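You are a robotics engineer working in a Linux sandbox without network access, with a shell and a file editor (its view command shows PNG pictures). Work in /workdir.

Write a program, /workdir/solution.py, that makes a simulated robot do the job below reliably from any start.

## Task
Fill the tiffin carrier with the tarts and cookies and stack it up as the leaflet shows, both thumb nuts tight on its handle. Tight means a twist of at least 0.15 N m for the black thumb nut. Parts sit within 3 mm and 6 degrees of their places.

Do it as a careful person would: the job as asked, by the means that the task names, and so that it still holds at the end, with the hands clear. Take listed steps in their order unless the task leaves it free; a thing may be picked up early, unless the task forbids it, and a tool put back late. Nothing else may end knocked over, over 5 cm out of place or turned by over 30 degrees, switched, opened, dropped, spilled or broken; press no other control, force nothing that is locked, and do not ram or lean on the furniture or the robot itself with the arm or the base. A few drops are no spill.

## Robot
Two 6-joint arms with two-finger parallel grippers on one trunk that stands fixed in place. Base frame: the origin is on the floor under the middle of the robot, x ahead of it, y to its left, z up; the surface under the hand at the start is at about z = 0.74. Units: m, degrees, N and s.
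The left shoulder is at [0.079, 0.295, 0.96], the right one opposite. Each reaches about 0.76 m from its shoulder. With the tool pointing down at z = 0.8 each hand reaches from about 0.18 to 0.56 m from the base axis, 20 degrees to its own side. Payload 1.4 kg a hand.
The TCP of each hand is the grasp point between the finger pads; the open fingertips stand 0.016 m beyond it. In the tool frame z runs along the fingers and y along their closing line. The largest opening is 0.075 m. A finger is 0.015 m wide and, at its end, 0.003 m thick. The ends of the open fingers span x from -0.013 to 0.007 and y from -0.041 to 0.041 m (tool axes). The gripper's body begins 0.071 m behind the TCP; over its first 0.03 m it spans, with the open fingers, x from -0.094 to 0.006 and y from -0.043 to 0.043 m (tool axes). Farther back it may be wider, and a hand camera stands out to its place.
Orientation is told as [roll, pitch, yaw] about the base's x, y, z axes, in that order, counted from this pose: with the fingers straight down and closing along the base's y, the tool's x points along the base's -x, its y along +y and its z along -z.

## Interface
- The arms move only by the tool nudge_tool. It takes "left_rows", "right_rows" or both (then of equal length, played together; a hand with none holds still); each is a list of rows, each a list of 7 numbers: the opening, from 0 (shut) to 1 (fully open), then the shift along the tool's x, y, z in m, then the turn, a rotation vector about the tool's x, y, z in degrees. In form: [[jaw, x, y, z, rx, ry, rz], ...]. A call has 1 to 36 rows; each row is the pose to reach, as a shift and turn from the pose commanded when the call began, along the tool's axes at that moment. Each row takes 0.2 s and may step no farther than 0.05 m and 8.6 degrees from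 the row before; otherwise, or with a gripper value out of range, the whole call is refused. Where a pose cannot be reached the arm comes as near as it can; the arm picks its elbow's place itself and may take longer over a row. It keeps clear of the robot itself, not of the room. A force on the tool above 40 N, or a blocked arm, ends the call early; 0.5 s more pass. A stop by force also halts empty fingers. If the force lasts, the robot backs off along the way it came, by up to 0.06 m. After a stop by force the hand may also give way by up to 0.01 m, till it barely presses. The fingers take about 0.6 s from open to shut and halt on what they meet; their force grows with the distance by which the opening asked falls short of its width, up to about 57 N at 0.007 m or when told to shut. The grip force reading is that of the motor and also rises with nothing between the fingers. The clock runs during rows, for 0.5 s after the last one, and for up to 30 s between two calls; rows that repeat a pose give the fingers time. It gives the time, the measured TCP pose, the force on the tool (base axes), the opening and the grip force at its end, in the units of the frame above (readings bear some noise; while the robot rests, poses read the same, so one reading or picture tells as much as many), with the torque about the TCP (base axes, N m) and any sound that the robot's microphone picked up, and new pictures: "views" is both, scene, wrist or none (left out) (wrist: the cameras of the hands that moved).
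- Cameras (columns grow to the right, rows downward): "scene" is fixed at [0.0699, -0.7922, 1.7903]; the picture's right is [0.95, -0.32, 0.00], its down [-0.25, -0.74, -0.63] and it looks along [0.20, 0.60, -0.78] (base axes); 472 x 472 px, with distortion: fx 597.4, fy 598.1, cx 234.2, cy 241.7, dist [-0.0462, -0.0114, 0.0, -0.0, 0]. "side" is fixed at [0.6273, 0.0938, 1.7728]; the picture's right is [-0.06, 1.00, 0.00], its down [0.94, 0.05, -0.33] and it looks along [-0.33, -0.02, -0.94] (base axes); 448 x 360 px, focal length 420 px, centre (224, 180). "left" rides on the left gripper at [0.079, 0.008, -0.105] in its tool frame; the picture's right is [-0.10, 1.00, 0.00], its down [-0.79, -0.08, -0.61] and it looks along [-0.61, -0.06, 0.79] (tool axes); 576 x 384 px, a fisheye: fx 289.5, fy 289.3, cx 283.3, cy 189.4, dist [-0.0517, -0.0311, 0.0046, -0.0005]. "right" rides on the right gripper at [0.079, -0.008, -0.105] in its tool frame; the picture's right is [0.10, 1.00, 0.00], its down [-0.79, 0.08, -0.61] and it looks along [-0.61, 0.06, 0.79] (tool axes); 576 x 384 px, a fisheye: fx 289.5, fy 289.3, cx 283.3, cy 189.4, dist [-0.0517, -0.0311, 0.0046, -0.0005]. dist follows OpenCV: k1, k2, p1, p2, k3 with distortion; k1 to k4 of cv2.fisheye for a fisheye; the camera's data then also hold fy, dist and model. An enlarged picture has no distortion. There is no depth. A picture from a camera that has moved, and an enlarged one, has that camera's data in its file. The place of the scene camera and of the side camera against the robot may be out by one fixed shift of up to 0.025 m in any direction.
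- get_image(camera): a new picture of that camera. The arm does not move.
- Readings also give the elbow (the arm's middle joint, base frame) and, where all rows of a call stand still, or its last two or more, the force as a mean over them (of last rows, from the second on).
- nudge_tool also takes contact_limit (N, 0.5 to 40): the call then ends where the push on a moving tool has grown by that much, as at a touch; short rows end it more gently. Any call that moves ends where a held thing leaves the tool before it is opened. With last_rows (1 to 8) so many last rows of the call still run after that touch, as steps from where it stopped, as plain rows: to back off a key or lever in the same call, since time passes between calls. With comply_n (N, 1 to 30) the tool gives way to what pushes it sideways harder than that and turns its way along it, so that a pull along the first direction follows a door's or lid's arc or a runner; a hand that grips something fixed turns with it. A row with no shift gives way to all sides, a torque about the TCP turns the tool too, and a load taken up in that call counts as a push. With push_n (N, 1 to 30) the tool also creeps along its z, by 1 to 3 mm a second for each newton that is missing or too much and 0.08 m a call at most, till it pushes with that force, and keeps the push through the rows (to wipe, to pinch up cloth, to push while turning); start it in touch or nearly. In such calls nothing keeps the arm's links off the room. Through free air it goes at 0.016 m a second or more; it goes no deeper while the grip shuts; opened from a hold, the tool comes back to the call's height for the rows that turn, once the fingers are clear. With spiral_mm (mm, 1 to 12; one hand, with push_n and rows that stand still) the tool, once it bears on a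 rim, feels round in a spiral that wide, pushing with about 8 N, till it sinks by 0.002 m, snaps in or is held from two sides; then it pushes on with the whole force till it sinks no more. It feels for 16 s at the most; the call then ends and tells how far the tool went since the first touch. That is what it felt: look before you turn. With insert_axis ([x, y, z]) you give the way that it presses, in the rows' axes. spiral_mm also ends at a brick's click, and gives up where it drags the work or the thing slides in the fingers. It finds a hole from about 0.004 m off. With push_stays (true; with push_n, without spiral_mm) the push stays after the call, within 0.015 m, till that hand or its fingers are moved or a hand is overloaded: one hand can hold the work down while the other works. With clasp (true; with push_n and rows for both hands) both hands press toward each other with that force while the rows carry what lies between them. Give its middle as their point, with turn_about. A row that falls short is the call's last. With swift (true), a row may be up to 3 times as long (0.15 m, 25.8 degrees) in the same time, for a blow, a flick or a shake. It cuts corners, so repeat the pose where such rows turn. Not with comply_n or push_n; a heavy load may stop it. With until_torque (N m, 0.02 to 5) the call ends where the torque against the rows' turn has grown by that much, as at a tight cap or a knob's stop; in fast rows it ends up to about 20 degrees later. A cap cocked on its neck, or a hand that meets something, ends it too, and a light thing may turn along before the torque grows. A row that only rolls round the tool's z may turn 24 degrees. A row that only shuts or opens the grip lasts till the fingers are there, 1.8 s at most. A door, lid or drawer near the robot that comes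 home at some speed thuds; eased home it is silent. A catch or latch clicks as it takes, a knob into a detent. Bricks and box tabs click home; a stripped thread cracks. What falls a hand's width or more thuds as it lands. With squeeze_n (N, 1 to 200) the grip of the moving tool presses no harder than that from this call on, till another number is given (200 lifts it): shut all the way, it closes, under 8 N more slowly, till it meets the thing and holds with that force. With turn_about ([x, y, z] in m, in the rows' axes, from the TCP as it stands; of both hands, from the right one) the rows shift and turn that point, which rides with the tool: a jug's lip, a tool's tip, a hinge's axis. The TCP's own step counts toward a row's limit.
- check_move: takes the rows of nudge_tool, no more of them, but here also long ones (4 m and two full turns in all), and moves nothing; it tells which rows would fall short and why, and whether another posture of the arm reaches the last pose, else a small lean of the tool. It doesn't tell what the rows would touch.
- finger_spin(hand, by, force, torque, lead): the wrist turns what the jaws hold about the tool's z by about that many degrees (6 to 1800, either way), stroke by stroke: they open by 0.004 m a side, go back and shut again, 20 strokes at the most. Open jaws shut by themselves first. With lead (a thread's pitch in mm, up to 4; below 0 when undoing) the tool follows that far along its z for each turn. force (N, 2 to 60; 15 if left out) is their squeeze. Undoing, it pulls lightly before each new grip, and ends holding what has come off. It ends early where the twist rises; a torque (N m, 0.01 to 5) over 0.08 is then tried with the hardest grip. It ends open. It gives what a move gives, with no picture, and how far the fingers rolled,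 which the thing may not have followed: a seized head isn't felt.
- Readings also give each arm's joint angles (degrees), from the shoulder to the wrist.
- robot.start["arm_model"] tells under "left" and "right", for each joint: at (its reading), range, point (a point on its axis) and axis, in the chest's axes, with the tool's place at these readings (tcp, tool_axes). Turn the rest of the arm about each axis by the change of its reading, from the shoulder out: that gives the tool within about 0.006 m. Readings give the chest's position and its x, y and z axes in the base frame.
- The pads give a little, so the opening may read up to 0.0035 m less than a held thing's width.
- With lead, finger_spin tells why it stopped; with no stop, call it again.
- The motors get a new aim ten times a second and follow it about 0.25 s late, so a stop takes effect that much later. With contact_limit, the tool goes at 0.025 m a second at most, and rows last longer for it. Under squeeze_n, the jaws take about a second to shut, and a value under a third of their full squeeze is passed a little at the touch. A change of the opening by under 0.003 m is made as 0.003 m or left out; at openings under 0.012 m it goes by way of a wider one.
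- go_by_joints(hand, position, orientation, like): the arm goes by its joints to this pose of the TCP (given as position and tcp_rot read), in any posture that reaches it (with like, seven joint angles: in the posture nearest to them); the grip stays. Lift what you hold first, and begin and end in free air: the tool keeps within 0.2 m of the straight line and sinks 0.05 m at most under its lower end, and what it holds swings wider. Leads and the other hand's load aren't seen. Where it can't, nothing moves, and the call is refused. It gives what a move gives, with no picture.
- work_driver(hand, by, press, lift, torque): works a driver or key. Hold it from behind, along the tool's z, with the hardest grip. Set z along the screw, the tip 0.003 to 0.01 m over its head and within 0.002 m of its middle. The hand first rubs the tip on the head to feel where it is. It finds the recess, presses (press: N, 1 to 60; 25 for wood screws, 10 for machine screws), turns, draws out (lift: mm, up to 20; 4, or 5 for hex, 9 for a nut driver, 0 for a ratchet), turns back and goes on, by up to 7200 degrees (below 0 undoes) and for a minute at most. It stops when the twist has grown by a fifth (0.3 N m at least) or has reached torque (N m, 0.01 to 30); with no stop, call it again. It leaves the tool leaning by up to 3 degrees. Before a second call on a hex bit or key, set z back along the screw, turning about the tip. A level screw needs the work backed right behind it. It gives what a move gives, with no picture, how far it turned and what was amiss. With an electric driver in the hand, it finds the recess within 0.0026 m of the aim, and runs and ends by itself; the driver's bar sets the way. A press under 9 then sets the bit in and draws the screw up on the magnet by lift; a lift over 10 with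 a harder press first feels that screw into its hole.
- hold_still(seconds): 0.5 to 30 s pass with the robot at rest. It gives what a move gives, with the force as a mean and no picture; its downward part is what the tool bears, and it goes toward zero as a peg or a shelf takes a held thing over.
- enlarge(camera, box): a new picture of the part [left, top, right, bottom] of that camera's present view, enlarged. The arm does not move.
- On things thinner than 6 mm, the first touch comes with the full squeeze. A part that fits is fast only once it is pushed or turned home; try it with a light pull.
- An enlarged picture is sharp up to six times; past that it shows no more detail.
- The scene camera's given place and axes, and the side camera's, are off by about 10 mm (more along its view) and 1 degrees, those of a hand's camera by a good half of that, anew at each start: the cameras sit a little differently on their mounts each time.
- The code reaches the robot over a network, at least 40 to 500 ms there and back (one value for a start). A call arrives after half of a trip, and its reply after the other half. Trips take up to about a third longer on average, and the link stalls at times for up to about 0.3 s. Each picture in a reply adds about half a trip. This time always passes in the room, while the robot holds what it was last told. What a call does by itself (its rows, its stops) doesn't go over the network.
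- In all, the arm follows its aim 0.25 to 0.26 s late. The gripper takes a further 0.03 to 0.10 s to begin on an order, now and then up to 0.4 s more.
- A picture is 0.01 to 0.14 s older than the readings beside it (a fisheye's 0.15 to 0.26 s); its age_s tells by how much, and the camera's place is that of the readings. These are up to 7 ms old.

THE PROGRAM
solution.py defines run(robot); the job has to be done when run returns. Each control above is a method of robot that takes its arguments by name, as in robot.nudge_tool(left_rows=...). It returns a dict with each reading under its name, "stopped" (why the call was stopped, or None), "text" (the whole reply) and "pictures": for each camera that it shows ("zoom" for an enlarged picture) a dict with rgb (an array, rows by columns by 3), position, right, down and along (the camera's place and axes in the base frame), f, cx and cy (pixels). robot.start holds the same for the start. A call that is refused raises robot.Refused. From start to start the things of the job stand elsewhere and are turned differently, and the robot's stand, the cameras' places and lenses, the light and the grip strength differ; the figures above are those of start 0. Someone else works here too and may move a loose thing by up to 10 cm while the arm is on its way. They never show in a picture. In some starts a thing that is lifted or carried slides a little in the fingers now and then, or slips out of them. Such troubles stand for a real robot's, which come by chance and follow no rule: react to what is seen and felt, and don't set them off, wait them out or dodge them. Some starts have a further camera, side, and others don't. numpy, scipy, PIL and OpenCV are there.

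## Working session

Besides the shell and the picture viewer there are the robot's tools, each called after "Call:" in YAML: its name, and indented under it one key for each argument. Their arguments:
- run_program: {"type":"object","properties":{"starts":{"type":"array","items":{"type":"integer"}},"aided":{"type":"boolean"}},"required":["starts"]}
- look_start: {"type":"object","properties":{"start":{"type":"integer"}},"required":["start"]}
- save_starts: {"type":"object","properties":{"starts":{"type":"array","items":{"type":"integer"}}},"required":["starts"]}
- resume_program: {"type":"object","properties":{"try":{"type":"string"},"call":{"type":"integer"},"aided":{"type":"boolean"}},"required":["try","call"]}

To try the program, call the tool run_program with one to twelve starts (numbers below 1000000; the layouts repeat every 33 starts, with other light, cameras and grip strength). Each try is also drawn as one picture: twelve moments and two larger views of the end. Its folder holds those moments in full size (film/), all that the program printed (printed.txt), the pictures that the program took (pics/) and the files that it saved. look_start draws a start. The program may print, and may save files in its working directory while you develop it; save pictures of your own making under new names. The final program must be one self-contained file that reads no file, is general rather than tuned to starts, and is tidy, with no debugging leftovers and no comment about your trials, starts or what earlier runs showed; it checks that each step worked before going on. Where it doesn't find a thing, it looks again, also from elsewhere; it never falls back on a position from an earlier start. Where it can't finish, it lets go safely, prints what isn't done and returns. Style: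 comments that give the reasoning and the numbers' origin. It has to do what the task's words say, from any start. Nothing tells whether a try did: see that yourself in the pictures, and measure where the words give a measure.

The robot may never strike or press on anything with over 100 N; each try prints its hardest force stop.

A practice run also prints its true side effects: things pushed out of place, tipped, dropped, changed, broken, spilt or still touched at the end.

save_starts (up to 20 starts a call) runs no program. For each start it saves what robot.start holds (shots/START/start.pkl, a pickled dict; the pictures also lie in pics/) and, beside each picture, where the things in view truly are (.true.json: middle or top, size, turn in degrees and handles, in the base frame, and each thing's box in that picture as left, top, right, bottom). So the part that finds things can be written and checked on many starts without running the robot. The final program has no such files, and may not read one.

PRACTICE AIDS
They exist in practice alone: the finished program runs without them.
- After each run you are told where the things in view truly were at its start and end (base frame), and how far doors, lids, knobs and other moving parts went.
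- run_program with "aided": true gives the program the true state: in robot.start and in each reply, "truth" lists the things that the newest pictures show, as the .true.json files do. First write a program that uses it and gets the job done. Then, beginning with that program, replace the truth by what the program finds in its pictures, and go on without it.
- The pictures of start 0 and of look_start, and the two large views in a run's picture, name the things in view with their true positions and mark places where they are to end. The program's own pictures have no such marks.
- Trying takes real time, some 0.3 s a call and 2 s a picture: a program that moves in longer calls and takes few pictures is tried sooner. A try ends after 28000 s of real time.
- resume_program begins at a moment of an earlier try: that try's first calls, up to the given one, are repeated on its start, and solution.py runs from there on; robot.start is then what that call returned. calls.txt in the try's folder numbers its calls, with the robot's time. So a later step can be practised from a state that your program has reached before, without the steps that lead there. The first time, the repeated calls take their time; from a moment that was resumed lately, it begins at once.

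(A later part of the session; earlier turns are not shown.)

```bash
cd /workdir && cat src/f_find*
```

```text
# ---------------------------------------------------------------------------------------------
# Finding the parts. Nearly all of them are upright drums, so each picture is laid on a grid over
# the table and searched for their outlines: the far half of the top rim and the near half of the foot.
# ---------------------------------------------------------------------------------------------
CELL = 2 * MM
GRID_X, GRID_Y = np.arange(0.10, 0.86, CELL), np.arange(-0.56, 0.66, CELL)  # a little more than the hands reach
GROUND = grid(GRID_X, GRID_Y).reshape(len(GRID_X), len(GRID_Y), 2)
# Radius, and the heights of the foot and of the rim (mm). A pastry may stand on the table or on the board.
DRUMS = {"tier": [(55, 30, 30)], "disc": [(56, 2, 6)], "small": [(14, 2, 14), (14, 10, 22), (11.6, 6, 16)],
         "eye": [(9, 2, 6)]}


def ground(height):
    return np.dstack([GROUND, np.full(GROUND.shape[:2], TABLE + height)])


def cell_of(points):
    cells = np.round((np.asarray(points)[..., :2] - GROUND[0, 0]) / CELL).astype(int)
    return tuple(np.moveaxis(np.clip(cells, 0, np.array(GROUND.shape[:2]) - 1), -1, 0))


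def sees_well(view, points):
    """Shown, and from no more than 55 degrees off the vertical."""
    return view.shows(points) & (unit(view.eye - points)[..., 2] > 0.57)


# Log colour as redness, blueness (both against green) and brightness.
TINT = np.array([[1, 0, 1 / 3], [-1, -1, 1 / 3], [0, 1, 1 / 3]], np.float32)

# The parts' tints against the table, as measured in the hands' pictures.
TINTS = {"green": (-0.21, -0.18, -0.3), "yellow": (0.11, -0.39, -0.2), "pink": (0.28, 0.04, -0.1), "lid": (-0.28, 0.33, -0.1),
         "pineapple": (0.28, -0.66, -0.3), "chocolate": (0.18, -0.09, -0.7), "cashew": (0.33, -0.42, -0.3), "nut": (0.01, 0.01, -0.9)}
TIERS, PASTRIES = ("green", "yellow", "pink"), ("pineapple", "chocolate", "cashew")


def find_table_tint(arm, views):
    """Colours are judged against the bare table, which fills most of the middle of the room's picture."""
    points = ground(0)[::5, ::5].reshape(-1, 3)
    points = points[(abs(points[:, :2] - [0.5, 0.05]) < [0.2, 0.3]).all(1)]
    tints = np.concatenate([v.sample(v.log, v.project(points))[sees_well(v, points)] for v in views if v.arm is arm]) @ TINT
    usual = norm(tints[:, :2] - np.median(tints[:, :2], 0)) < 0.1
    arm.table_tint = np.median(tints[usual], 0)


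def tint_at(view, points):
    return view.sample(view.log, view.project(points)) @ TINT - view.arm.table_tint


def tint_of(views, points):
    """The middling tint of these points in the views that show them, or None."""
    tints = np.concatenate([tint_at(v, points)[sees_well(v, points)] for v in views])
    return np.median(tints, 0) if len(tints) >= len(points) / 3 else None


def ring(xy, radius, height, count=24):
    a = np.arange(count) * 2 * np.pi / count
    return np.c_[xy[0] + radius * np.cos(a), xy[1] + radius * np.sin(a), np.full(count, TABLE + height)]


def ground_edges(view, height):
    """For 8 directions across an edge, how clearly each cell lies on one at this height; and where that is seen."""
    points = ground(height)
    pixels, seen = view.project(points), sees_well(view, points)
    per_x, per_y = (d[seen] for d in np.gradient(pixels, axis=(0, 1)))
    column, row = np.round(pixels[seen]).astype(int).T
    maps, edges = view.edge_map(1.0), np.zeros((8, *seen.shape), np.uint8)
    for k in range(8):
        tangent = per_y * math.cos(k * np.pi / 8) - per_x * math.sin(k * np.pi / 8)
        edges[k][seen] = maps[np.round(np.arctan2(tangent[:, 0], -tangent[:, 1]) * 8 / np.pi).astype(int) % 8, row, column]
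    return edges, seen


def drum_scores(view, families):
    """For each family of drums and each cell: how much of such an outline shows there, and how much could."""
    levels = {z: ground_edges(view, z * MM) for z in {z for drums in families.values() for drum in drums for z in drum[1:]}}
    scores = {}
    for family, drums in families.items():
        found = []
        for radius, foot, rim in drums:
            count = 16 if radius < 20 else 48
            total, seen = np.zeros((2, *GROUND.shape[:2]), np.uint16)
            for a in np.arange(count) * 2 * np.pi / count:
                out = np.array([math.cos(a), math.sin(a)])
                far, k = (GRID_X[:, None] - view.eye[0]) * out[0] > (view.eye[1] - GRID_Y) * out[1], round(a * 8 / np.pi) % 8
                slide = tuple(np.round(-out * radius * MM / CELL).astype(int))
                total += np.where(far, np.roll(levels[rim][0][k], slide, (0, 1)), np.roll(levels[foot][0][k], slide, (0, 1)))
                seen += np.roll(levels[rim][1], slide, (0, 1))
            found.append(total / np.float32(255 * count))
        scores[family] = np.max(found, 0), seen / np.float32(count)
    return scores


def joint_scores(views, families):
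    sums = dict.fromkeys(families, 0)
    for view in views:
        for family, (total, seen) in drum_scores(view, families).items():
            sums[family] += np.array([total * seen, seen ** 2])
    return {family: shown / (showable + 0.2) for family, (shown, showable) in sums.items()}


def peaks(score, apart, least):
    """The places and heights of a map's summits, the highest first."""
    score, found = score.copy(), []
    while score.max() > least and len(found) < 60:
        i, j = np.unravel_index(score.argmax(), score.shape)
        found.append((GROUND[i, j], score[i, j]))
        cv2.circle(score, (int(j), int(i)), round(apart / CELL), 0, -1)
    return found


def coloured_parts(views, scores, least):
    """Where the tiers and the lid are: for each, the best outline of its size that has its hue all round."""
    found = {}
    for family, names, radius, height in (("tier", TIERS, 54.5, 22), ("disc", ["lid"], 42, 4)):
        for xy, _ in peaks(scores[family], 60 * MM, least):
            points = ring(xy, radius * MM, height * MM)
            tints = np.concatenate([tint_at(v, points)[sees_well(v, points), :2] for v in views])
            for name in names:
                alike = (unit(tints) @ unit(np.array(TINTS[name][:2])) > 0.95) & (norm(tints) > 0.1)
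                if alike.sum() > 0.5 * max(len(tints), len(points)):
                    found.setdefault(name, xy)
    return found


# How far the joints' readings (degrees) and the tool's place are off as a rule; the wrist is the worst.
ERROR_SPREAD = np.array([1.0, 1.0, 1.0, 3.5, 2.5, 2.5, 4 * MM, 4 * MM, 4 * MM])


def camera_motion(view):
    """How the camera moves (six numbers) with each of its arm's nine errors, these in units of their spread."""
    arm, errors, columns = view.arm, view.arm.errors, []
    for change in np.diag(ERROR_SPREAD) / 100:
        arm.set_errors(errors + change)
        columns.append(gap(view.T, arm.pose_at(view.angles) @ arm.mount) * 100)
    arm.set_errors(errors)
    return np.array(columns).T


def set_errors(arms, views, errors):
    for arm, own in zip(arms, errors.reshape(-1, 9)):
        arm.set_errors(own * ERROR_SPREAD)
    for view in views:
        view.T = view.arm.pose_at(view.angles) @ view.arm.mount


def landmarks(view):
    """Rows of pixel, height and kind for the drums that this one view shows beyond doubt."""
    scores = {family: total / np.maximum(seen, 0.85) for family, (total, seen) in drum_scores(view, DRUMS).items()}
    rows = []
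    for name, xy in coloured_parts([view], scores, 0.42).items():
        rows.append((*xy, TABLE + (4 if name == "lid" else 30) * MM, 1 + list(TINTS).index(name)))
        scores["small"][norm(GROUND - xy) < 85 * MM] = 0
    rows += [(*xy, TABLE + 11 * MM, 0) for xy, _ in peaks(scores["small"], 24 * MM, 0.6)]
    rows = np.array(rows).reshape(-1, 4)
    return np.c_[view.project(rows[:, :3]), rows[:, 2:]]


def align_views(arms, views):
    """Find the arms' errors as those with which all views put the landmarks in the same places."""
    for arm in arms:
        find_table_tint(arm, views)
    marks = [landmarks(view) for view in views]
    owner = np.concatenate([np.full(len(m), k) for k, m in enumerate(marks)])
    kind = np.concatenate(marks)[:, 3]
    pairs = (owner[:, None] != owner) & (kind[:, None] == kind)
    side = np.array([arms.index(views[k].arm) for k in owner])

    def places():
        points, motions = [], []
        for view, m in zip(views, marks):
            P, way, motion = view.on_level(m[:, :2], m[:, 2:3]), view.rays(m[:, :2]), camera_motion(view).T
            d = motion[:, :3] + np.cross(np.radians(motion[:, 3:]), (P - view.eye)[:, None])
            d = d[..., :2] - d[..., 2:] * (way[:, :2] / way[:, 2:])[:, None]  # back along the ray to its level
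            points.append(P[:, :2])
            motions.append(np.kron(np.eye(2)[arms.index(view.arm)], d.transpose(0, 2, 1)))
        return np.concatenate(points), np.concatenate(motions)

    def anneal(P, J, base, errors, allowed, widths):
        """Near landmarks are taken for the same one, ever more strictly, and drawn together."""
        for width in widths:
            now = P + J @ (errors - base)
            near = np.exp(-0.5 * (norm(now[:, None] - now) / width) ** 2) * allowed
            i, j = np.nonzero(near > 0.02)
            weight = np.sqrt(near[i, j] / (near.sum(1)[i] + 1))[:, None] / (0.5 * width + MM)
            A, b = ((J[i] - J[j]) * weight[..., None]).reshape(-1, 18), ((now[j] - now[i]) * weight).ravel()
            errors = errors + np.linalg.solve(A.T @ A + np.eye(18), A.T @ b - errors)
        return near.sum() - errors @ errors / 2, errors

    errors, (P, J) = np.zeros(18), places()
    for k in range(2):
        starts = [errors + np.kron(np.eye(2)[k], [0, 0, 0, a, b, 0, 0, 0, 0]) for a in span(1.5, 0.75) for b in span(1.5, 1.5)]
        own = pairs & (side[:, None] == k) & (side == k)
        errors[9 * k:9 * k + 9] = max((anneal(P, J, 0, e, own, np.geomspace(18, 5, 10) * MM) for e in starts),
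                                      key=lambda found: found[0])[1][9 * k:9 * k + 9]
    for widths in (np.geomspace(14, 5, 10), np.full(5, 4.0)):
        set_errors(arms, views, errors)
        errors = anneal(*places(), errors, errors, pairs, widths * MM)[1]
    set_errors(arms, views, errors)


def adjust(arms, views, things):
    """Refine the arms' errors and the things' places together, on all the edges in all the views."""
    rest = 18 + 6 * len(things)
    outlines = [(n, k, outline) for n, thing in enumerate(things) for view, outline in thing.outlines(good_views(thing, views))
                for k in [views.index(view)]]
    # Tall parts stand level on the table. A pastry may be on the board or lean on it. Each view has a little play of its own.
    loose = [[50 * MM, 50 * MM, *((5 * MM, 5, 5) if t.kind == "pastry" else (0.1 * MM, 0.05, 0.05)), 20] for t in things]
    spread = np.r_[np.ones(18), np.ravel(loose), np.tile([0.7 * MM] * 3 + [0.15] * 3, len(views))]
    x = np.zeros(len(spread))
    x[:18] = np.concatenate([arm.errors / ERROR_SPREAD for arm in arms])
    first = [thing.T for thing in things]
    for reach in (4, 4, 3, 3, 2.5, 2, 2, 1.5):
        H, g = np.diag(1 / spread ** 2), -x / spread ** 2
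        motions = [camera_motion(view) for view in views]
        for n, k, outline in outlines:
            thing, view = things[n], views[k]
            A, b, _ = edge_equations(view, thing.T, outline, pos(thing.T), reach * MM)
            lever = np.cross(np.eye(3), pos(thing.T) - view.eye).T * math.radians(1)
            own = -np.c_[A[:, :3], A[:, 3:] + A[:, :3] @ lever]  # the camera's move is the thing's, reversed
            A = np.c_[own @ motions[k], A, own]
            columns = np.r_[9 * arms.index(view.arm) + np.arange(9), 18 + 6 * n + np.arange(6), rest + 6 * k + np.arange(6)]
            H[np.ix_(columns, columns)] += A.T @ A / 4
            g[columns] += A.T @ b / 4
        x += np.linalg.solve(H, g)
        set_errors(arms, views, x[:18])
        for view, d in zip(views, x[rest:].reshape(-1, 6)):
            view.T = nudged(view.T, d)
        for thing, T, d in zip(things, first, x[18:rest].reshape(-1, 6)):
            thing.T = nudged(T, d)


def good_views(thing, views, most=14):
    corners = thing.corners()
    shown = [(sees_well(v, corners).mean() / norm(v.eye - thing.middle), v) for v in views if sees_well(v, corners).mean() > 0.4]
    return [v for _, v in sorted(shown, key=lambda s: -s[0])[:most]]


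def standing(name, kind, xy, views, yaws=range(0, 180, 15), shape=None, reach=4 * MM):
    """The part that stands on the table near xy, turned the way that suits its edges best, and its score."""
    steps = grid(span(reach, 2 * MM), span(reach, 2 * MM), [0], [0], [0], span(7.5, 2.5))
    best = Thing(name, kind, flat([*xy, TABLE]), shape), 0.0
    for yaw in yaws:
        thing = Thing(name, kind, flat([*xy, TABLE], yaw), shape)
        for d, score in search(thing.T, thing.outlines(good_views(thing, views, 4)), pos(thing.T), steps, 1.2 * MM, keep=1):
            if score > best[1]:
                best = thing.at(nudged(thing.T, d)), score
    return best


def share(views, height, test):
    """For each cell, the share of the views in which its tint at this height passes the test."""
    points = ground(height)
    seen = np.array([sees_well(v, points) for v in views])
    return (np.array([test(tint_at(v, points)) for v in views]) & seen).sum(0) / np.maximum(seen.sum(0), 1).astype(np.float32)


def disc(radius):
    return cv2.getStructuringElement(cv2.MORPH_ELLIPSE, (2 * round(radius / CELL) + 1,) * 2)


def is_grey(tint):
    """The bare table, in light or shade, and steel."""
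    return (norm(tint[..., :2]) < 0.09) & (tint[..., 2] > -0.55)


def is_wood(tint):
    return (tint[..., 0] > 0.12) & (tint[..., 1] < -0.6 * tint[..., 0]) & (tint[..., 1] > -2 * tint[..., 0])


def find_handles(views, eye_scores, free):
    """The handle has two eyes 132 mm apart and, between them and 50 mm up, a grip of brown wood."""
    brown = share(views, 50 * MM, lambda tint: tint[..., 0] > 0.1)
    brown = cv2.blur(cv2.morphologyEx(brown, cv2.MORPH_TOPHAT, disc(20 * MM)), (5, 5))  # wide stretches of wood drop out
    eye_scores = cv2.dilate(eye_scores, disc(CELL))
    yaws = np.arange(0, 180, 3)
    slides = np.round(np.c_[np.cos(np.radians(yaws)), np.sin(np.radians(yaws))] * ROD_X / CELL).astype(int)
    best, yaw_at = np.zeros((2, *brown.shape))
    for yaw, d in zip(yaws, slides):
        both = np.roll(eye_scores, d, (0, 1)) * np.roll(eye_scores, -d, (0, 1))
        best, yaw_at = np.maximum(best, both), np.where(both > best, yaw, yaw_at)
    return [standing("handle", "handle", xy, views, [yaw_at[cell_of(xy)]])
            for xy, _ in peaks(np.sqrt(best) * brown * free, 20 * MM, 0.1)[:12]]


def top_tint(views, xy):
    return tint_of(views, np.r_[ring(xy, 9 * MM, 14 * MM), ring(xy, 4 * MM, 14 * MM, 8)])


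def footprint(things, grow):
    mask = np.zeros(GROUND.shape[:2], np.uint8)
    for thing in things:
        cv2.fillConvexPoly(mask, cv2.convexHull(np.stack(cell_of(thing.balls())[::-1], -1).astype(np.int32)), 1)
    return cv2.dilate(mask, disc(grow)) > 0


def find_things(views, wanted, known=()):
    """The parts that these aligned views show on the table: the wanted large ones, and all small ones."""
    scores = joint_scores(views, DRUMS)
    for family in scores:
        scores[family][footprint(known, 3 * MM)] = 0
    things = [standing(name, "lid" if name == "lid" else "tier", xy, views)[0]
              for name, xy in coloured_parts(views, scores, 0.3).items() if name in wanted]
    # The true base and handle score about 0.48, their best look-alikes about 0.3.
    if "base" in wanted:
        steel = cv2.blur(share(views, BASE_HEIGHT, is_grey), (30, 30)) > 0.8
        places = peaks(scores["disc"] * steel * ~footprint(things, 0), 50 * MM, 0.2)[:6]
        things += best_of([standing("base", "base", xy, views) for xy, _ in places], 0.36)
    if "handle" in wanted:
        things += best_of(find_handles(views, scores["eye"], ~footprint([*things, *known], 0)), 0.36)
    # A small part stands by itself on the table or the board, unlike a print on a carton or a label.
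    floor = share(views, 0, lambda tint: is_grey(tint) | is_wood(tint))
    solid = np.concatenate([t.balls() for t in (*things, *known)] + [np.zeros((1, 4))])
    reached = np.min([norm(GROUND - view.arm.kin.waist[:2]) for view in views], 0) < 0.76
    for xy, score in peaks(scores["small"] * reached, 22 * MM, 0.48):
        tint = top_tint(views, xy)
        around = ring(xy, 26 * MM, 0)
        around = around[around[:, 0] >= min(BEAM_FACE + 0.02, xy[0])]  # the table ends about under the beam
        alone = floor[cell_of(around)].mean() > 0.5 and (norm(solid[:, :2] - xy) - solid[:, 3]).min() > 8 * MM
        if tint is not None and alone and not is_grey(tint):
            misfit, name = min((norm((tint - TINTS[n]) * [1, 1, 0.25]), n) for n in (*PASTRIES, "nut"))
            things.append(Thing(name, "nut" if name == "nut" else "pastry", flat([*xy, TABLE + (0 if name == "nut" else 3 * MM)])))
            things[-1].doubt = misfit + max(0.65 - score, 0)
    return things


def find_again(carrier, top, views):
    """The carrier, stacked up to top, at its last place or as far from it as a person would move it."""
    near = norm(GROUND - pos(carrier.T)[:2]) < 0.15
    score = joint_scores(views, {"carrier": [(56, 2, round(top / MM))]})["carrier"] * near
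    places = [pos(carrier.T)[:2]] + [xy for xy, _ in peaks(score, 30 * MM, 0.2)[:3]]
    return best_of([standing("base", "base", xy, views, shape=carrier.shape) for xy in places], 0.3)


def best_of(scored, least):
    return [thing for thing, score in sorted(scored, key=lambda s: -s[1])[:1] if score > least]


def columns(mask, height, ball):
    """Balls over the top and the sides of a prism with this footprint."""
    step = round(1.5 * ball / CELL)
    inner = cv2.erode(mask.astype(np.uint8), disc(ball))
    side = GROUND[(inner > cv2.erode(inner, disc(CELL)))][::2]
    rows = [np.c_[xy, np.full((len(xy), 2), [TABLE + z, ball])]
            for xy, z in [(GROUND[::step, ::step][inner[::step, ::step] > 0], height - ball)]
            + [(side, z) for z in np.arange(height - ball, 0, -1.5 * ball)]]
    return np.concatenate(rows)


def find_clutter(views, things):
    """Balls that fill the board and whatever else stands about, and the cells where the table is bare."""
    own = footprint(things, 12 * MM)
    wood = cv2.morphologyEx((share(views, BOARD_HEIGHT, is_wood) > 0.5).astype(np.uint8), cv2.MORPH_OPEN, disc(25 * MM))
    pieces, labels = cv2.connectedComponents(wood)
    board = np.zeros_like(wood)
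    for label in range(1, pieces):
        cells = np.argwhere(labels == label)
        if norm(GROUND[tuple(cells.T)].mean(0) - np.mean([pos(t.T)[:2] for t in things if t.kind == "pastry"], 0)) < 0.2:
            cv2.fillConvexPoly(board, cv2.boxPoints(cv2.minAreaRect(cells[:, ::-1].astype(np.float32))).round().astype(np.int32), 1)
    open_table = ~footprint(things, 30 * MM) & (GROUND[..., 0] > 0.27)  # nearer, the views may show the robot's dark stand

    def dark(tint):
        mask = (tint[..., 2] < -0.55) & (tint[..., 0] < 0.03) & open_table
        return cv2.morphologyEx(mask.astype(np.uint8), cv2.MORPH_CLOSE, disc(45 * MM)) > 0

    # The only tall thing among the parts is the dark printer. Its edges, where they are found, bound it better than its colour.
    tall = cv2.morphologyEx(((share(views, 40 * MM, dark) > 0.7) & ~own).astype(np.uint8), cv2.MORPH_OPEN, disc(25 * MM)) > 0
    places = [xy for xy, _ in peaks(cv2.blur(tall.astype(np.float32), (55, 55)), 0.1, 0.15)]
    for printer in best_of([standing("printer", "printer", xy, views, [0], reach=40 * MM) for xy in places], 0.5):
        tall = tall & ~footprint([printer], 40 * MM) | footprint([printer], 2 * MM)
    # Between the parts' own places there is surely table, and neither its edge nor the leaflet.
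    between = np.zeros_like(wood)
    cv2.fillConvexPoly(between, cv2.convexHull(np.argwhere(own)[:, ::-1].astype(np.int32)), 1)
    bare = (between > 0) & (board == 0) & (cv2.dilate(tall.astype(np.uint8), disc(20 * MM)) == 0)
    return np.r_[columns(board, BOARD_HEIGHT, 4 * MM), columns(tall, 72 * MM, 6 * MM)], board > 0, bare


def resting(thing, floor):
    """The thing, let down or raised till it touches this floor."""
    balls = thing.balls()
    return thing.at(raised(thing.T, floor - (balls[:, 2] - balls[:, 3]).min()))


# Circles on a small part (radius, z, and the surface's normal there, outward and upward) and each
# kind's hue on them: its underside, its wall, the rim of its top and the middle of its top.
PATCHES = (7, 0, 0, -1), (13.9, 7, 1, -0.14), (11, 19, 0.4, 1), (1.5, 20.3, 0, 1)
HUES = {"pineapple": ((0.15, -0.9), (0.15, -0.9), (0.24, -0.64), (0.55, -0.81)), "chocolate": ((0.27, -0.11),) * 4,
        "cashew": ((0.85, -0.03), (0.85, -0.03), (0.36, -0.49), (0.36, -0.49)), "nut": ((0.0, 0.0),) * 4}


def icing_misfit(thing, view, out):
    """A chocolate tart is one brown all over, but for a white ring of 9.3 mm radius on its top."""
    facing = thing.T[:3, 2] @ unit(view.eye - thing.middle)
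    points = apply(thing.T, (np.arange(7, 12, 0.5)[:, None, None] * out + 19.6 * UP * (facing > 0)) * MM)
    light, shown = tint_at(view, points)[..., 2], view.shows(points).all(0)
    if abs(facing) < 0.25 or not shown.any():
        return 0.2
    return abs((light.max(0) - np.median(light) > 0.6)[shown].mean() - (facing > 0))


def likeness(thing, view):
    """How unlike its best name the thing's colours are (0 is a match, 0.5 another colour), and that name."""
    a = np.arange(32) * np.pi / 16
    out, misfits = np.c_[np.cos(a), np.sin(a), 0 * a], {name: [] for name in HUES if (name == "nut") == (thing.kind == "nut")}
    scale = thing.shape.high / SHAPES["pastry"].high
    for k, (radius, z, outward, upward) in enumerate(PATCHES):
        points, normals = apply(thing.T, (radius * out + z * UP) * scale * MM), unit(outward * out + upward * UP) @ thing.T[:3, :3].T
        hues = tint_at(view, points)[view.shows(points) & (dot(normals, unit(view.eye - points)) > 0.3), :2]
        for name in misfits if len(hues) > 3 else ():
            misfits[name].append(norm(np.median(hues, 0) - HUES[name][k]) / (norm(HUES[name][k]) + 0.3))
    misfit, name = min((np.mean(found or 1.0), name) for name, found in misfits.items())
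    return misfit + (0.4 * icing_misfit(thing, view, out) if name == "chocolate" else 0), name


def examine(thing, view, others=()):
    """How a small part near thing's place lies: upright, leaning, on its side or upside down.

    Gives the part as seen, a score (0.6 for a true part, under 0.3 for anything else) and its lead over any other way up.
    """
    tries, middle = [], thing.middle
    steps = steps_around(view, middle, 15 * MM, 5 * MM, 1.25 * MM)
    for tilt, ways in ((0, 1), (26, 8), (82, 16), (155, 6), (180, 1)):
        for yaw in np.arange(ways) * 360 / ways:
            guess = thing.at(flat(middle, yaw) @ turn(y=tilt) @ shift(*-thing.shape.middle))
            for d, score in search(guess.T, guess.outlines([view], others), middle, steps, 0.7 * MM, keep=1):
                guess = guess.at(nudged(guess.T, d))
                tries.append((score + (tilt in (0, 180)) - 0.3 * likeness(guess, view)[0], guess))
    fits = []
    for _, guess in sorted(tries, key=lambda t: -t[0])[:9]:
        guess.T, support = fit(guess, [view], [4 * MM] * 3 + [8] * 3, others)
        misfit, guess.name = likeness(guess, view)
        fits.append((support - 0.6 * misfit, guess))
    score, best = max(fits, key=lambda f: f[0])
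    return best, score, score - max([s for s, other in fits if other.T[:3, 2] @ best.T[:3, 2] < 0.8], default=0.0)
```

```bash
cd /workdir && cat src/g_room* src/h_plan* src/i_hand*
```

```text
# ---------------------------------------------------------------------------------------------
# What stands where, and the ways through it.
# ---------------------------------------------------------------------------------------------
# The robot's own body with the margin that check_move keeps: the beam, and a column under each shoulder.
BODY = np.concatenate([np.c_[centres, np.full(len(centres), radius)] for centres, radius in (
    (grid([0.155], span(0.55, 0.01), np.linspace(0.807, 0.84, 4)), 0.01),
    (grid(np.arange(0.03, 0.15, 0.02), span(0.56, 0.02), [0.835]), 0.015),
    (grid([0.06], [-0.3, 0.3], np.arange(0.85, 1.06, 0.03)), 0.055))])
# Where the left hand looks from (point, yaw, tilt); the right one mirrors it. Together they show each
# place within reach at least twice, over the height of the finished carrier, from postures of all kinds.
LOOKOUTS = (((0.24, 0.28, 0.96), 0, 0), ((0.25, 0.07, 0.96), -10, 0), ((0.30, 0.16, 0.96), 0, -28), ((0.40, 0.10, 0.96), 30, 5),
            ((0.48, 0.08, 1.0), -40, 25), ((0.40, 0.35, 0.96), -60, 0), ((0.48, 0.28, 1.02), 0, 20), ((0.48, 0.36, 0.96), 55, 15))
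REST = (0.2, 0.47, 0.97), 50, 0
LARGE = (*TIERS, "lid", "handle")
KINDS = {name: "tier" if name in TIERS else name for name in LARGE}
# Where each part's underside comes to lie, above the base's.
LEVELS = {name: z * MM for name, z in zip((*LARGE, "nut"), (8, 38, 68, 97.6, 105.3, 112))}
SURE = 0.2  # a small part's doubt stays under this unless it lies oddly


class Room:
    def __init__(self, robot):
        self.arms = [Arm(robot, side) for side in ("left", "right")]
        self.carrier = None  # the base with all that is stacked on it
        self.stacked = []  # the names of those parts
        self.filling = []  # the poses, in the carrier's frame, of the pastries in the open tier
        self.loose = []
        self.mirages = []  # places where a small part seemed to be, and a close look showed none
        self.clutter, self.board, self.bare = np.zeros((0, 4)), None, None

    def other(self, arm):
        return self.arms[1 - self.arms.index(arm)]

    def things(self, but=None):
        filling = [Thing("filling", "pastry", self.carrier.T @ T) for T in self.filling]
        return [t for t in (self.carrier, *self.loose, *filling) if t and t is not but]

    def balls(self, but=None):
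        return np.concatenate([BODY, self.clutter] + [t.balls() for t in self.things(but)])

    def neighbours(self, thing):
        """The things that may hide a piece of this one."""
        return [t for t in self.things(thing) if norm(t.middle - thing.middle) < t.shape.radius + thing.shape.radius + 0.06]

    def in_carrier(self, thing):
        return thing is not self.carrier and norm((thing.middle - pos(self.carrier.T))[:2]) < 50 * MM

    def floor_under(self, thing):
        if self.in_carrier(thing) and self.stacked and self.stacked[-1] in TIERS:
            return self.carrier.T[2, 3] + LEVELS[self.stacked[-1]] + TIER_FLOOR
        return TABLE + BOARD_HEIGHT * self.board[cell_of(thing.middle)]

    @staticmethod
    def own_pose(arm, point, yaw, tilt):
        side = 1 if arm.side == "left" else -1
        return tool(np.multiply(point, [1, side, 1]), yaw * side, tilt)

    def route(self, arm, goal, opening):
        """Go to goal: straight up, across by the joints at the least height that is clear, and straight down."""
        start, load, balls = arm.T, arm.load, self.balls(arm.load)
        hands = {Gripper.at(arm.width), Gripper.at(arm.width if load else opening)}

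        def clear(T):
            if any(hand.lowest(T) < TABLE + 0.02 or hand.clearance(T, near_balls(balls, pos(T))) < 0.012 for hand in hands):
                return False
            if not load:
                return True
            there = load.at(T @ arm.held)
            under, own = balls[norm(balls[:, :2] - there.middle[:2]) < load.shape.radius + 0.015], there.balls()
            return (under[:, 2] + under[:, 3]).max(initial=TABLE) + 0.012 < (own[:, 2] - own[:, 3]).min()

        for height in np.arange(min(start[2, 3], goal[2, 3]), 1.1, 0.015):
            up, down = ([arm.within_reach(lifted(T, h)) for h in np.arange(0, max(height - T[2, 3], 0) + 0.01, 0.015)]
                        for T in (start, goal))
            a, b = arm.angles_for(up[-1]), arm.angles_for(down[-1])
            across = [arm.pose_at(angles) for angles in np.linspace(a, b, 2 + int(abs(b - a).max() / 2.5))]
            if all(map(clear, across)):
                break
        else:
            raise Failed("there is no clear way for the %s hand" % arm.side)
        up, arrived = up[1:], True
        if up and opening > arm.opening + 0.008:  # spread the fingers only up there
            up, arrived = [], arm.follow(up, rest=0)
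        arm.opening = opening
        if not (arrived and arm.follow(up + across[1:] + down[-2:0:-1] + [goal], rest=0, shake=True)):
            raise Failed("the %s hand was stopped on its way: %s" % (arm.side, arm.reply["stopped"]))

    def go(self, arm, goal, opening=None):
        """Go to goal with the other hand out of the way, and have the fingers at this opening there."""
        self.park(self.other(arm))
        d, opening = gap(arm.T, goal), opening or arm.opening
        if norm(d[:3]) < 0.012 and norm(d[3:]) < 10:
            arm.opening = opening
            arm.follow([goal], rest=0, shake=True)
        else:
            self.route(arm, goal, opening)

    def park(self, arm):
        rest = self.own_pose(arm, *REST)
        if norm(pos(rest) - pos(arm.T)) > 0.03:
            self.route(arm, rest, arm.opening)

    def tour(self, sway):
        """A picture from each lookout; sway shifts them all, for another look."""
        pictures = []
        for arm in self.arms:
            for point, yaw, tilt in LOOKOUTS:
                self.go(arm, arm.within_reach(self.own_pose(arm, np.add(point, [0, 0.04 * sway, 0]), yaw + 20 * sway, tilt)), OPEN)
                pictures.append((arm, arm.picture()))
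        return pictures

    def first_survey(self):
        """Calibrate the cameras and the arms, and find everything."""
        pictures = []
        for sway in (0, 1, -1):
            pictures += self.tour(sway)
            for arm in self.arms:
                arm.find_mount([picture for owner, picture in pictures if owner is arm])
                arm.set_errors(np.zeros(9))
            views = [arm.view_of(picture, OPEN) for arm, picture in pictures]
            align_views(self.arms, views)
            found = find_things(views, ("base", *LARGE))
            if sum(not t.small for t in found) == 6:
                break
        sure = [t for t in found if t.doubt < SURE]
        if not any(t.name == "base" for t in sure):
            raise Failed("the carrier's base is not to be seen")
        adjust(self.arms, views, sure)
        self.carrier = next(t for t in found if t.name == "base")
        self.clutter, self.board, self.bare = find_clutter(views, sure)
        self.take_stock([t for t in found if t is not self.carrier])

    def survey(self, sway):
        """Find again all that stands on the table."""
        views = [arm.view_of(picture, OPEN) for arm, picture in self.tour(sway)]
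        top = LEVELS[(*LARGE, "nut")[min(len(self.stacked), 3)]]
        for carrier in find_again(self.carrier, top, views):
            self.carrier.T = min(carrier.T @ SYMMETRIES["base"], key=lambda T: norm(gap(T, self.carrier.T)[3:]))
        self.take_stock(find_things(views, [name for name in LARGE if name not in self.stacked], [self.carrier]))

    def take_stock(self, found):
        self.loose = found
        for thing in found:
            if thing.small:
                thing.T = flat([*pos(thing.T)[:2], self.floor_under(thing)])
                thing.doubt += any(norm(thing.middle[:2] - xy) < 0.01 for xy in self.mirages)


# ---------------------------------------------------------------------------------------------
# Choosing the arm, the grasp and, where one move will not do, a place on the table in between.
# ---------------------------------------------------------------------------------------------
HOVER, CLOSE = 45 * MM, 14 * MM  # the heights over a grasp from which the part is looked at
MIDDLE = np.array([0.41, 0.0])  # here both hands reach well from many sides
# A small part let go at up to 24 degrees falls upright. One that stood on its head is laid on its side first.
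LEANS = {0: 0, 12: 0.7, 24: 3, 82: 25, 88: 26, 94: 28, 100: 34}
# The places of the pastries: in the middle of each of a tier's four compartments, 31.5 mm from its axis.
COMPARTMENTS = [shift(a * 22.3 * MM, b * 22.3 * MM, TIER_FLOOR) for a in SIDES for b in SIDES]


class Move:
    """An arm takes a part that stands at the pose start and sets it at end."""

    def __init__(self, cost=np.inf, arm=None, grasp=None, start=None, end=None):
        self.cost, self.arm, self.grasp, self.start, self.end = cost, arm, grasp, start, end


class Planner(Room):
    def opening_for(self, thing, grasp):
        return grasp.parting if thing.small and self.in_carrier(thing) else grasp.opening

    def takes(self, thing, T):
        """All the ways to take the thing at pose T, the cheapest first."""
        middle, starts, moves = thing.at(T).middle, T @ SYMMETRIES[thing.kind], []
        balls = self.balls(thing)
        balls = near_balls(balls, pos(T)) if thing.small else balls
        for arm in self.arms:
            for grasp in GRASPS[thing.kind]:
                opening = self.opening_for(thing.at(T), grasp)
                cost, i = best_pose(arm, starts @ grasp.T, opening, balls, HOVER, grasp.cost, middle if thing.small else None)
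                if i is not None:
                    moves.append(Move(cost, arm, grasp, starts[i]))
        return sorted(moves, key=lambda move: move.cost)

    def best_move(self, thing, takes, ends, rise, extra=0.0):
        """The cheapest move to one of the poses ends, to which the thing comes down from rise above."""
        balls, best = near_balls(self.balls(thing), pos(ends[0]), 0.33), Move()
        for take in takes:
            if take.cost >= best.cost:
                break
            cost, i = best_pose(take.arm, ends @ take.grasp.T, take.grasp.parting, balls, rise, extra)
            if take.cost + cost < best.cost:
                best = Move(take.cost + cost, take.arm, take.grasp, take.start, ends[i])
        return best

    def free_places(self, thing, yaws, count):
        """Rows of cost and pose for places on the bare table with room for the thing, the nearest to the middle first."""
        free = self.bare & ~footprint([t for t in self.things(thing) if not self.in_carrier(t)], 0)
        room = cv2.distanceTransform(free.astype(np.uint8), cv2.DIST_L2, 5) * CELL
        spots, rows = GROUND[::4, ::4][room[::4, ::4] > 0.03], []
        for yaw, cost in yaws.items():
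            balls = moved_balls(turn(z=yaw), thing.shape.balls[::3])
            spare = (room[cell_of(spots[:, None] + balls[:, :2])] - balls[:, 3]).min(1)
            costs = cost + (norm(spots - MIDDLE) / 0.08) ** 2 + (np.maximum(0.035 - spare, 0) / 0.015) ** 2
            rows += [(c, flat([*xy, TABLE], yaw)) for c, xy in zip(costs[spare > 0.012], spots[spare > 0.012])]
        chosen = []
        for cost, T in sorted(rows, key=lambda row: row[0]):
            if len(chosen) < count and all(norm(gap(T, other) * [25, 25, 0, 0, 0, 0.04]) > 1 for _, other in chosen):
                chosen.append((cost, T))
        return chosen

    def move_aside(self, thing, takes, ends=None, rise=0.0):
        """The best move to the table, costed with the move from there to one of the poses ends, if these are given."""
        poses, extra, best = SYMMETRIES[thing.kind], 0.0, Move()
        if thing.small:
            leaning = [resting(thing.at(turn(y=s * a) @ shift(*-thing.shape.middle)), 0).T for a in LEANS for s in SIDES]
            poses, extra = np.concatenate([ROUND @ T for T in leaning]), np.repeat(list(LEANS.values()), 2 * len(ROUND))
        yaws = dict.fromkeys([0] if thing.small else range(0, 180, 30), 0.0)
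        for cost, place in self.free_places(thing, yaws, 8):
            move = self.best_move(thing, takes, place @ poses, HOVER, extra)
            if move.cost < best.cost:
                move.cost += 0.1 * cost
                if ends is not None:
                    move.cost += self.best_move(thing, self.takes(thing, place), ends, rise).cost
                best = min(best, move, key=lambda m: m.cost)
        return best

    def viewpoints(self, point):
        """Arms and poses from which to look steeply down on a point: the best, then others from other sides."""
        # The point is to lie midway between the fingertips and the picture's far edge, 18 degrees off the fingers' way.
        sight = turn(y=-18)[:3, 2]
        poses = np.concatenate([shift(*point) @ ROUND @ tool([0, 0, 0], 0, tilt) @ shift(*-(CAMERA + distance * sight))
                                for distance in (0.17, 0.21, 0.25) for tilt in (-10, *TILTS)])
        balls, eyes = near_balls(self.balls(), point, 0.4), poses[:, :3, :3] @ CAMERA + poses[:, :3, 3] - point
        extra = 8 * (1 - unit(eyes)[:, 2]) + 10 * norm(eyes)
        while True:
            (_, i), arm = min(((best_pose(arm, poses, OPEN, balls, 0.0, extra, point), arm) for arm in self.arms), key=lambda o: o[0][0])
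            if i is None:
                return
            yield arm, poses[i]
            extra[poses[:, :3, 1] @ poses[i, :3, 1] > 0.7] = np.inf


# ---------------------------------------------------------------------------------------------
# Picking up and setting down, each step checked by eye.
# ---------------------------------------------------------------------------------------------
SEEN = 0.35  # true fits have edges under 0.5 to 0.9 of their outline, false ones under less than 0.3


def refit(thing, view, spread, steps, others=()):
    """Fit the thing to the view (spread in mm and degrees); it stays as it was if the view doesn't bear it out."""
    T, support = fit(thing, [view], np.multiply(spread, [MM, MM, MM, 1, 1, 1]), others, steps)
    if support > SEEN:
        thing.T = T
    return support > SEEN


def squashed(arm):
    """The pastry in the hand: it is as narrow as the opening along the closing line, and else keeps its shape."""
    pastry, way = arm.load, arm.held[1, :3]
    squash = np.eye(4)
    squash[:3, :3] -= max(1 - arm.width / arm.grasp.width, 0) * np.outer(way, way)
    return Thing(pastry.name, pastry.kind, pastry.T, Shape(Placed(pastry.shape.solids[0], squash)))


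class Handler(Planner):
    def refit_standing(self, thing, view, others=None):
        """Refit a part that stands where it was last seen; from another posture it seems up to 8 mm off, in height too."""
        others = others or self.neighbours(thing)
        if not thing.small:
            thing.T = levelled(thing.T) if lean(thing.T) < 4 else thing.T
            return refit(thing, view, [5, 5, 4, 0.7, 0.7, 3], steps_around(view, thing.middle, 9 * MM, 9 * MM, MM, 4.5), others)
        steps = steps_around(view, thing.middle, 12 * MM, 6 * MM, MM)
        if lean(thing.T) > 9:
            return refit(thing, view, [4, 4, 4, 3, 3, 3], steps, others)
        thing.T = levelled(thing.T)
        if self.in_carrier(thing):  # there the carrier, in the same picture, tells the floor's height
            thing.T[2, 3] = self.floor_under(thing)
            return refit(thing, view, [5, 5, 0.3, 0.5, 0.5, 0.5], grid(span(9 * MM, MM), span(9 * MM, MM), [0], [0], [0], [0]), others)
        return refit(thing, view, [4, 4, 4, 1, 1, 1], steps, others)

    def look_at_carrier(self, arm, thing):
        """A view of a thing with the carrier's parts at about its height; the carrier is refitted to it."""
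        points = self.carrier.balls()[:, :3]
        below = np.maximum(thing.middle[2] - points[:, 2], points[:, 2] - thing.middle[2] + 0.01)
        view = arm.look(np.r_[thing.corners(8 * MM), points[below < max(below.min() + 0.02, 0.045)]])
        if not self.refit_standing(self.carrier, view):
            raise Lost("the carrier is not at its place")
        return view

    def look_at_part(self, arm, thing):
        """Refit a standing part to a new picture, and tell whether it is there."""
        inside = thing.small and self.in_carrier(thing)
        return self.refit_standing(thing, self.look_at_carrier(arm, thing) if inside else arm.look(thing.corners(10 * MM)))

    def inspect(self, arm, thing):
        """Find out what a small part is and how it lies, if need be from further sides; forget it if there is none."""
        found, viewpoints = [], self.viewpoints(thing.middle)
        while arm:
            view = arm.look(thing.corners(14 * MM))
            found.append(examine(thing, view, self.neighbours(thing)))
            seen, score, lead = max(found, key=lambda f: f[1] + min(f[2], 0.15))
            if score > 0.5 and lead > 0.08 or len(found) == (3 if score > 0.25 else 2):
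                break
            last = arm.T[:3, 1]
            arm, pose = next((found for found in viewpoints if found[1][:3, 1] @ last < 0.8), (None, None))
            if arm:
                self.go(arm, pose, OPEN)
        if score > 0.3:
            thing.name, thing.T, thing.examined, thing.doubt = seen.name, seen.T, True, 0.0
            return
        self.loose.remove(thing)
        self.mirages.append(thing.middle[:2])
        if thing.doubt < SURE:
            raise Lost("the %s is not at its place" % thing.name)

    def pick(self, thing, move):
        """Take the thing up. Gives False, with nothing touched, if a look calls for a new plan."""
        arm, grasp = move.arm, move.grasp
        thing.T = move.start
        self.go(arm, lifted(thing.T @ grasp.T, HOVER), self.opening_for(thing, grasp))
        if not thing.examined:
            self.inspect(arm, thing)
            return False
        for height in (CLOSE, 0.0):
            if not self.look_at_part(arm, thing):
                arm.follow([lifted(arm.T, HOVER - CLOSE)])
                if not thing.small:
                    raise Lost("the %s is not at its place" % thing.name)
                thing.examined = False
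                return False
            goal = lifted(thing.T @ grasp.T, height)
            if not arm.follow([goal], pace=0.01, rest=0, shake=True):
                raise Failed("the hand met something over the %s" % thing.name)
            arm.settle(goal, within=2.5 * MM if height else 1.4 * MM)
        if thing.small:
            self.look_at_part(arm, thing)  # its size tells best how far off it is, and a grip spoils that
        arm.grip(PASTRY_GRIP if thing.kind == "pastry" else 0, rows=4, squeeze_n=SQUEEZE.get(thing.kind, 200))
        if thing.kind != "pastry" and not -4 * MM < arm.width - grasp.width < 3 * MM:  # the pads give by up to 3.5 mm
            arm.grip(grasp.opening)
            raise Failed("the fingers did not close on the %s" % thing.name)
        arm.load, arm.held, arm.grasp, low = thing, inv(arm.T) @ thing.T, grasp, arm.T
        arm.follow([lifted(low, HOVER)], pace=0.012)
        if not self.refit_load(arm, arm.look(thing.corners(8 * MM))):
            arm.follow([low], pace=0.01)
            self.let_go(arm)
            raise Lost("the %s did not come up with the hand" % thing.name)
        return True

    def refit_load(self, arm, view, reach=6 * MM):
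        """Find the part in the hand, where it may have slid."""
        thing = arm.load
        seen = squashed(arm) if thing.kind == "pastry" else thing.at(thing.T)
        spin = {"pastry": 6, "nut": 0.5}.get(thing.kind, 3)
        steps = steps_around(view, thing.middle, reach, 6 * MM, MM, 0 if thing.small else 3)
        if not refit(seen, view, [3, 3, 3, spin, spin, spin], steps, self.neighbours(thing)):
            return False
        if thing.small:  # its tilt is seen too roughly to steer by, and so is a pastry's distance
            way = unit(seen.middle - view.eye)
            middle = view.eye + way * norm(thing.middle - view.eye) if thing.kind == "pastry" else seen.middle
            seen.T = shift(*(middle - thing.middle)) @ thing.T
        thing.T, arm.held = seen.T, inv(arm.T) @ seen.T
        return True

    def let_go(self, arm):
        """Open the fingers no wider than it takes, and rise."""
        arm.load = None
        for more in (0, 3 * MM, 6 * MM):
            arm.grip(arm.grasp.parting + more)
            if arm.width > arm.grasp.parting - 1.5 * MM:
                break
        arm.follow([lifted(arm.T, HOVER)], pace=0.01, rest=0, shake=True)

    def put_down(self, arm, place):
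        """Set the part in the hand on the table, having seen that the place is still bare."""
        thing = arm.load
        self.go(arm, raised(place, HOVER) @ inv(arm.held))
        view = arm.look(np.r_[thing.corners(8 * MM), thing.at(place).corners(15 * MM)])
        self.refit_load(arm, view)
        points = ground(0)[footprint([thing.at(place)], 6 * MM)]
        for other in self.things():
            points = points[~other.shape.hides(apply(inv(other.T), points), apply(inv(other.T), view.eye))]
        points = points[view.shows(points)]
        # A part that has come there would colour over 200 square mm.
        if len(points) and (norm(tint_at(view, points)[:, :2]) > 0.2).sum() * CELL ** 2 > 200 * MM ** 2:
            self.bare = self.bare & ~footprint([thing.at(place)], 0)
            raise Lost("something lies where the %s was to go" % thing.name)
        # The hand's height is known to some 5 mm here. A small part had better fall by that than be pressed by it.
        arm.follow([raised(place, 3 * MM * thing.small) @ inv(arm.held)], pace=0.008, rest=2)
        self.let_go(arm)
        thing.T, thing.examined = place, not thing.small

    def choose(self, name):
        """The part of this name to be taken next, or else the small part most likely to have been misnamed."""
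        named = [t for t in self.loose if t.name == name]
        if named:
            return min(named, key=lambda t: (not self.in_carrier(t), not t.examined, t.doubt))
        doubtful = [t for t in self.loose if not t.examined and t.doubt > SURE / 2 and name not in LARGE]
        if not doubtful:
            raise Lost("no %s is to be seen" % name)
        return max(doubtful, key=lambda t: t.doubt)

    def fetch(self, name, places, rise):
        """Take up a part of this name so that it can go to one of these places in the carrier; gives the arm and the place."""
        for _ in range(14):
            thing = self.choose(name)
            if self.in_carrier(thing):
                places = sorted(places, key=lambda place: norm(pos(self.carrier.T @ place) - pos(thing.T)))[:1]
            takes = self.takes(thing, thing.T)
            ends = np.concatenate([self.carrier.T @ place @ SYMMETRIES[thing.kind] for place in places])
            move = direct = self.best_move(thing, takes, ends, rise)
            if not thing.examined and takes:
                move = direct if direct.arm else takes[0]
            elif direct.cost > 12 + 20 * self.in_carrier(thing):  # two easy moves and the trouble of the second cost about that much
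                aside = self.move_aside(thing, takes, ends, rise)
                move = aside if aside.cost + 4 < direct.cost else direct
            if not move.arm:
                if thing.doubt < SURE:
                    raise Failed("no hand can bring the %s to its place" % name)
                self.loose.remove(thing)
                continue
            carrier = self.carrier.T
            if self.pick(thing, move):
                if move is direct:
                    return move.arm, inv(carrier) @ move.end
                self.put_down(move.arm, move.end)
        raise Failed("the %s could not be taken" % name)
```

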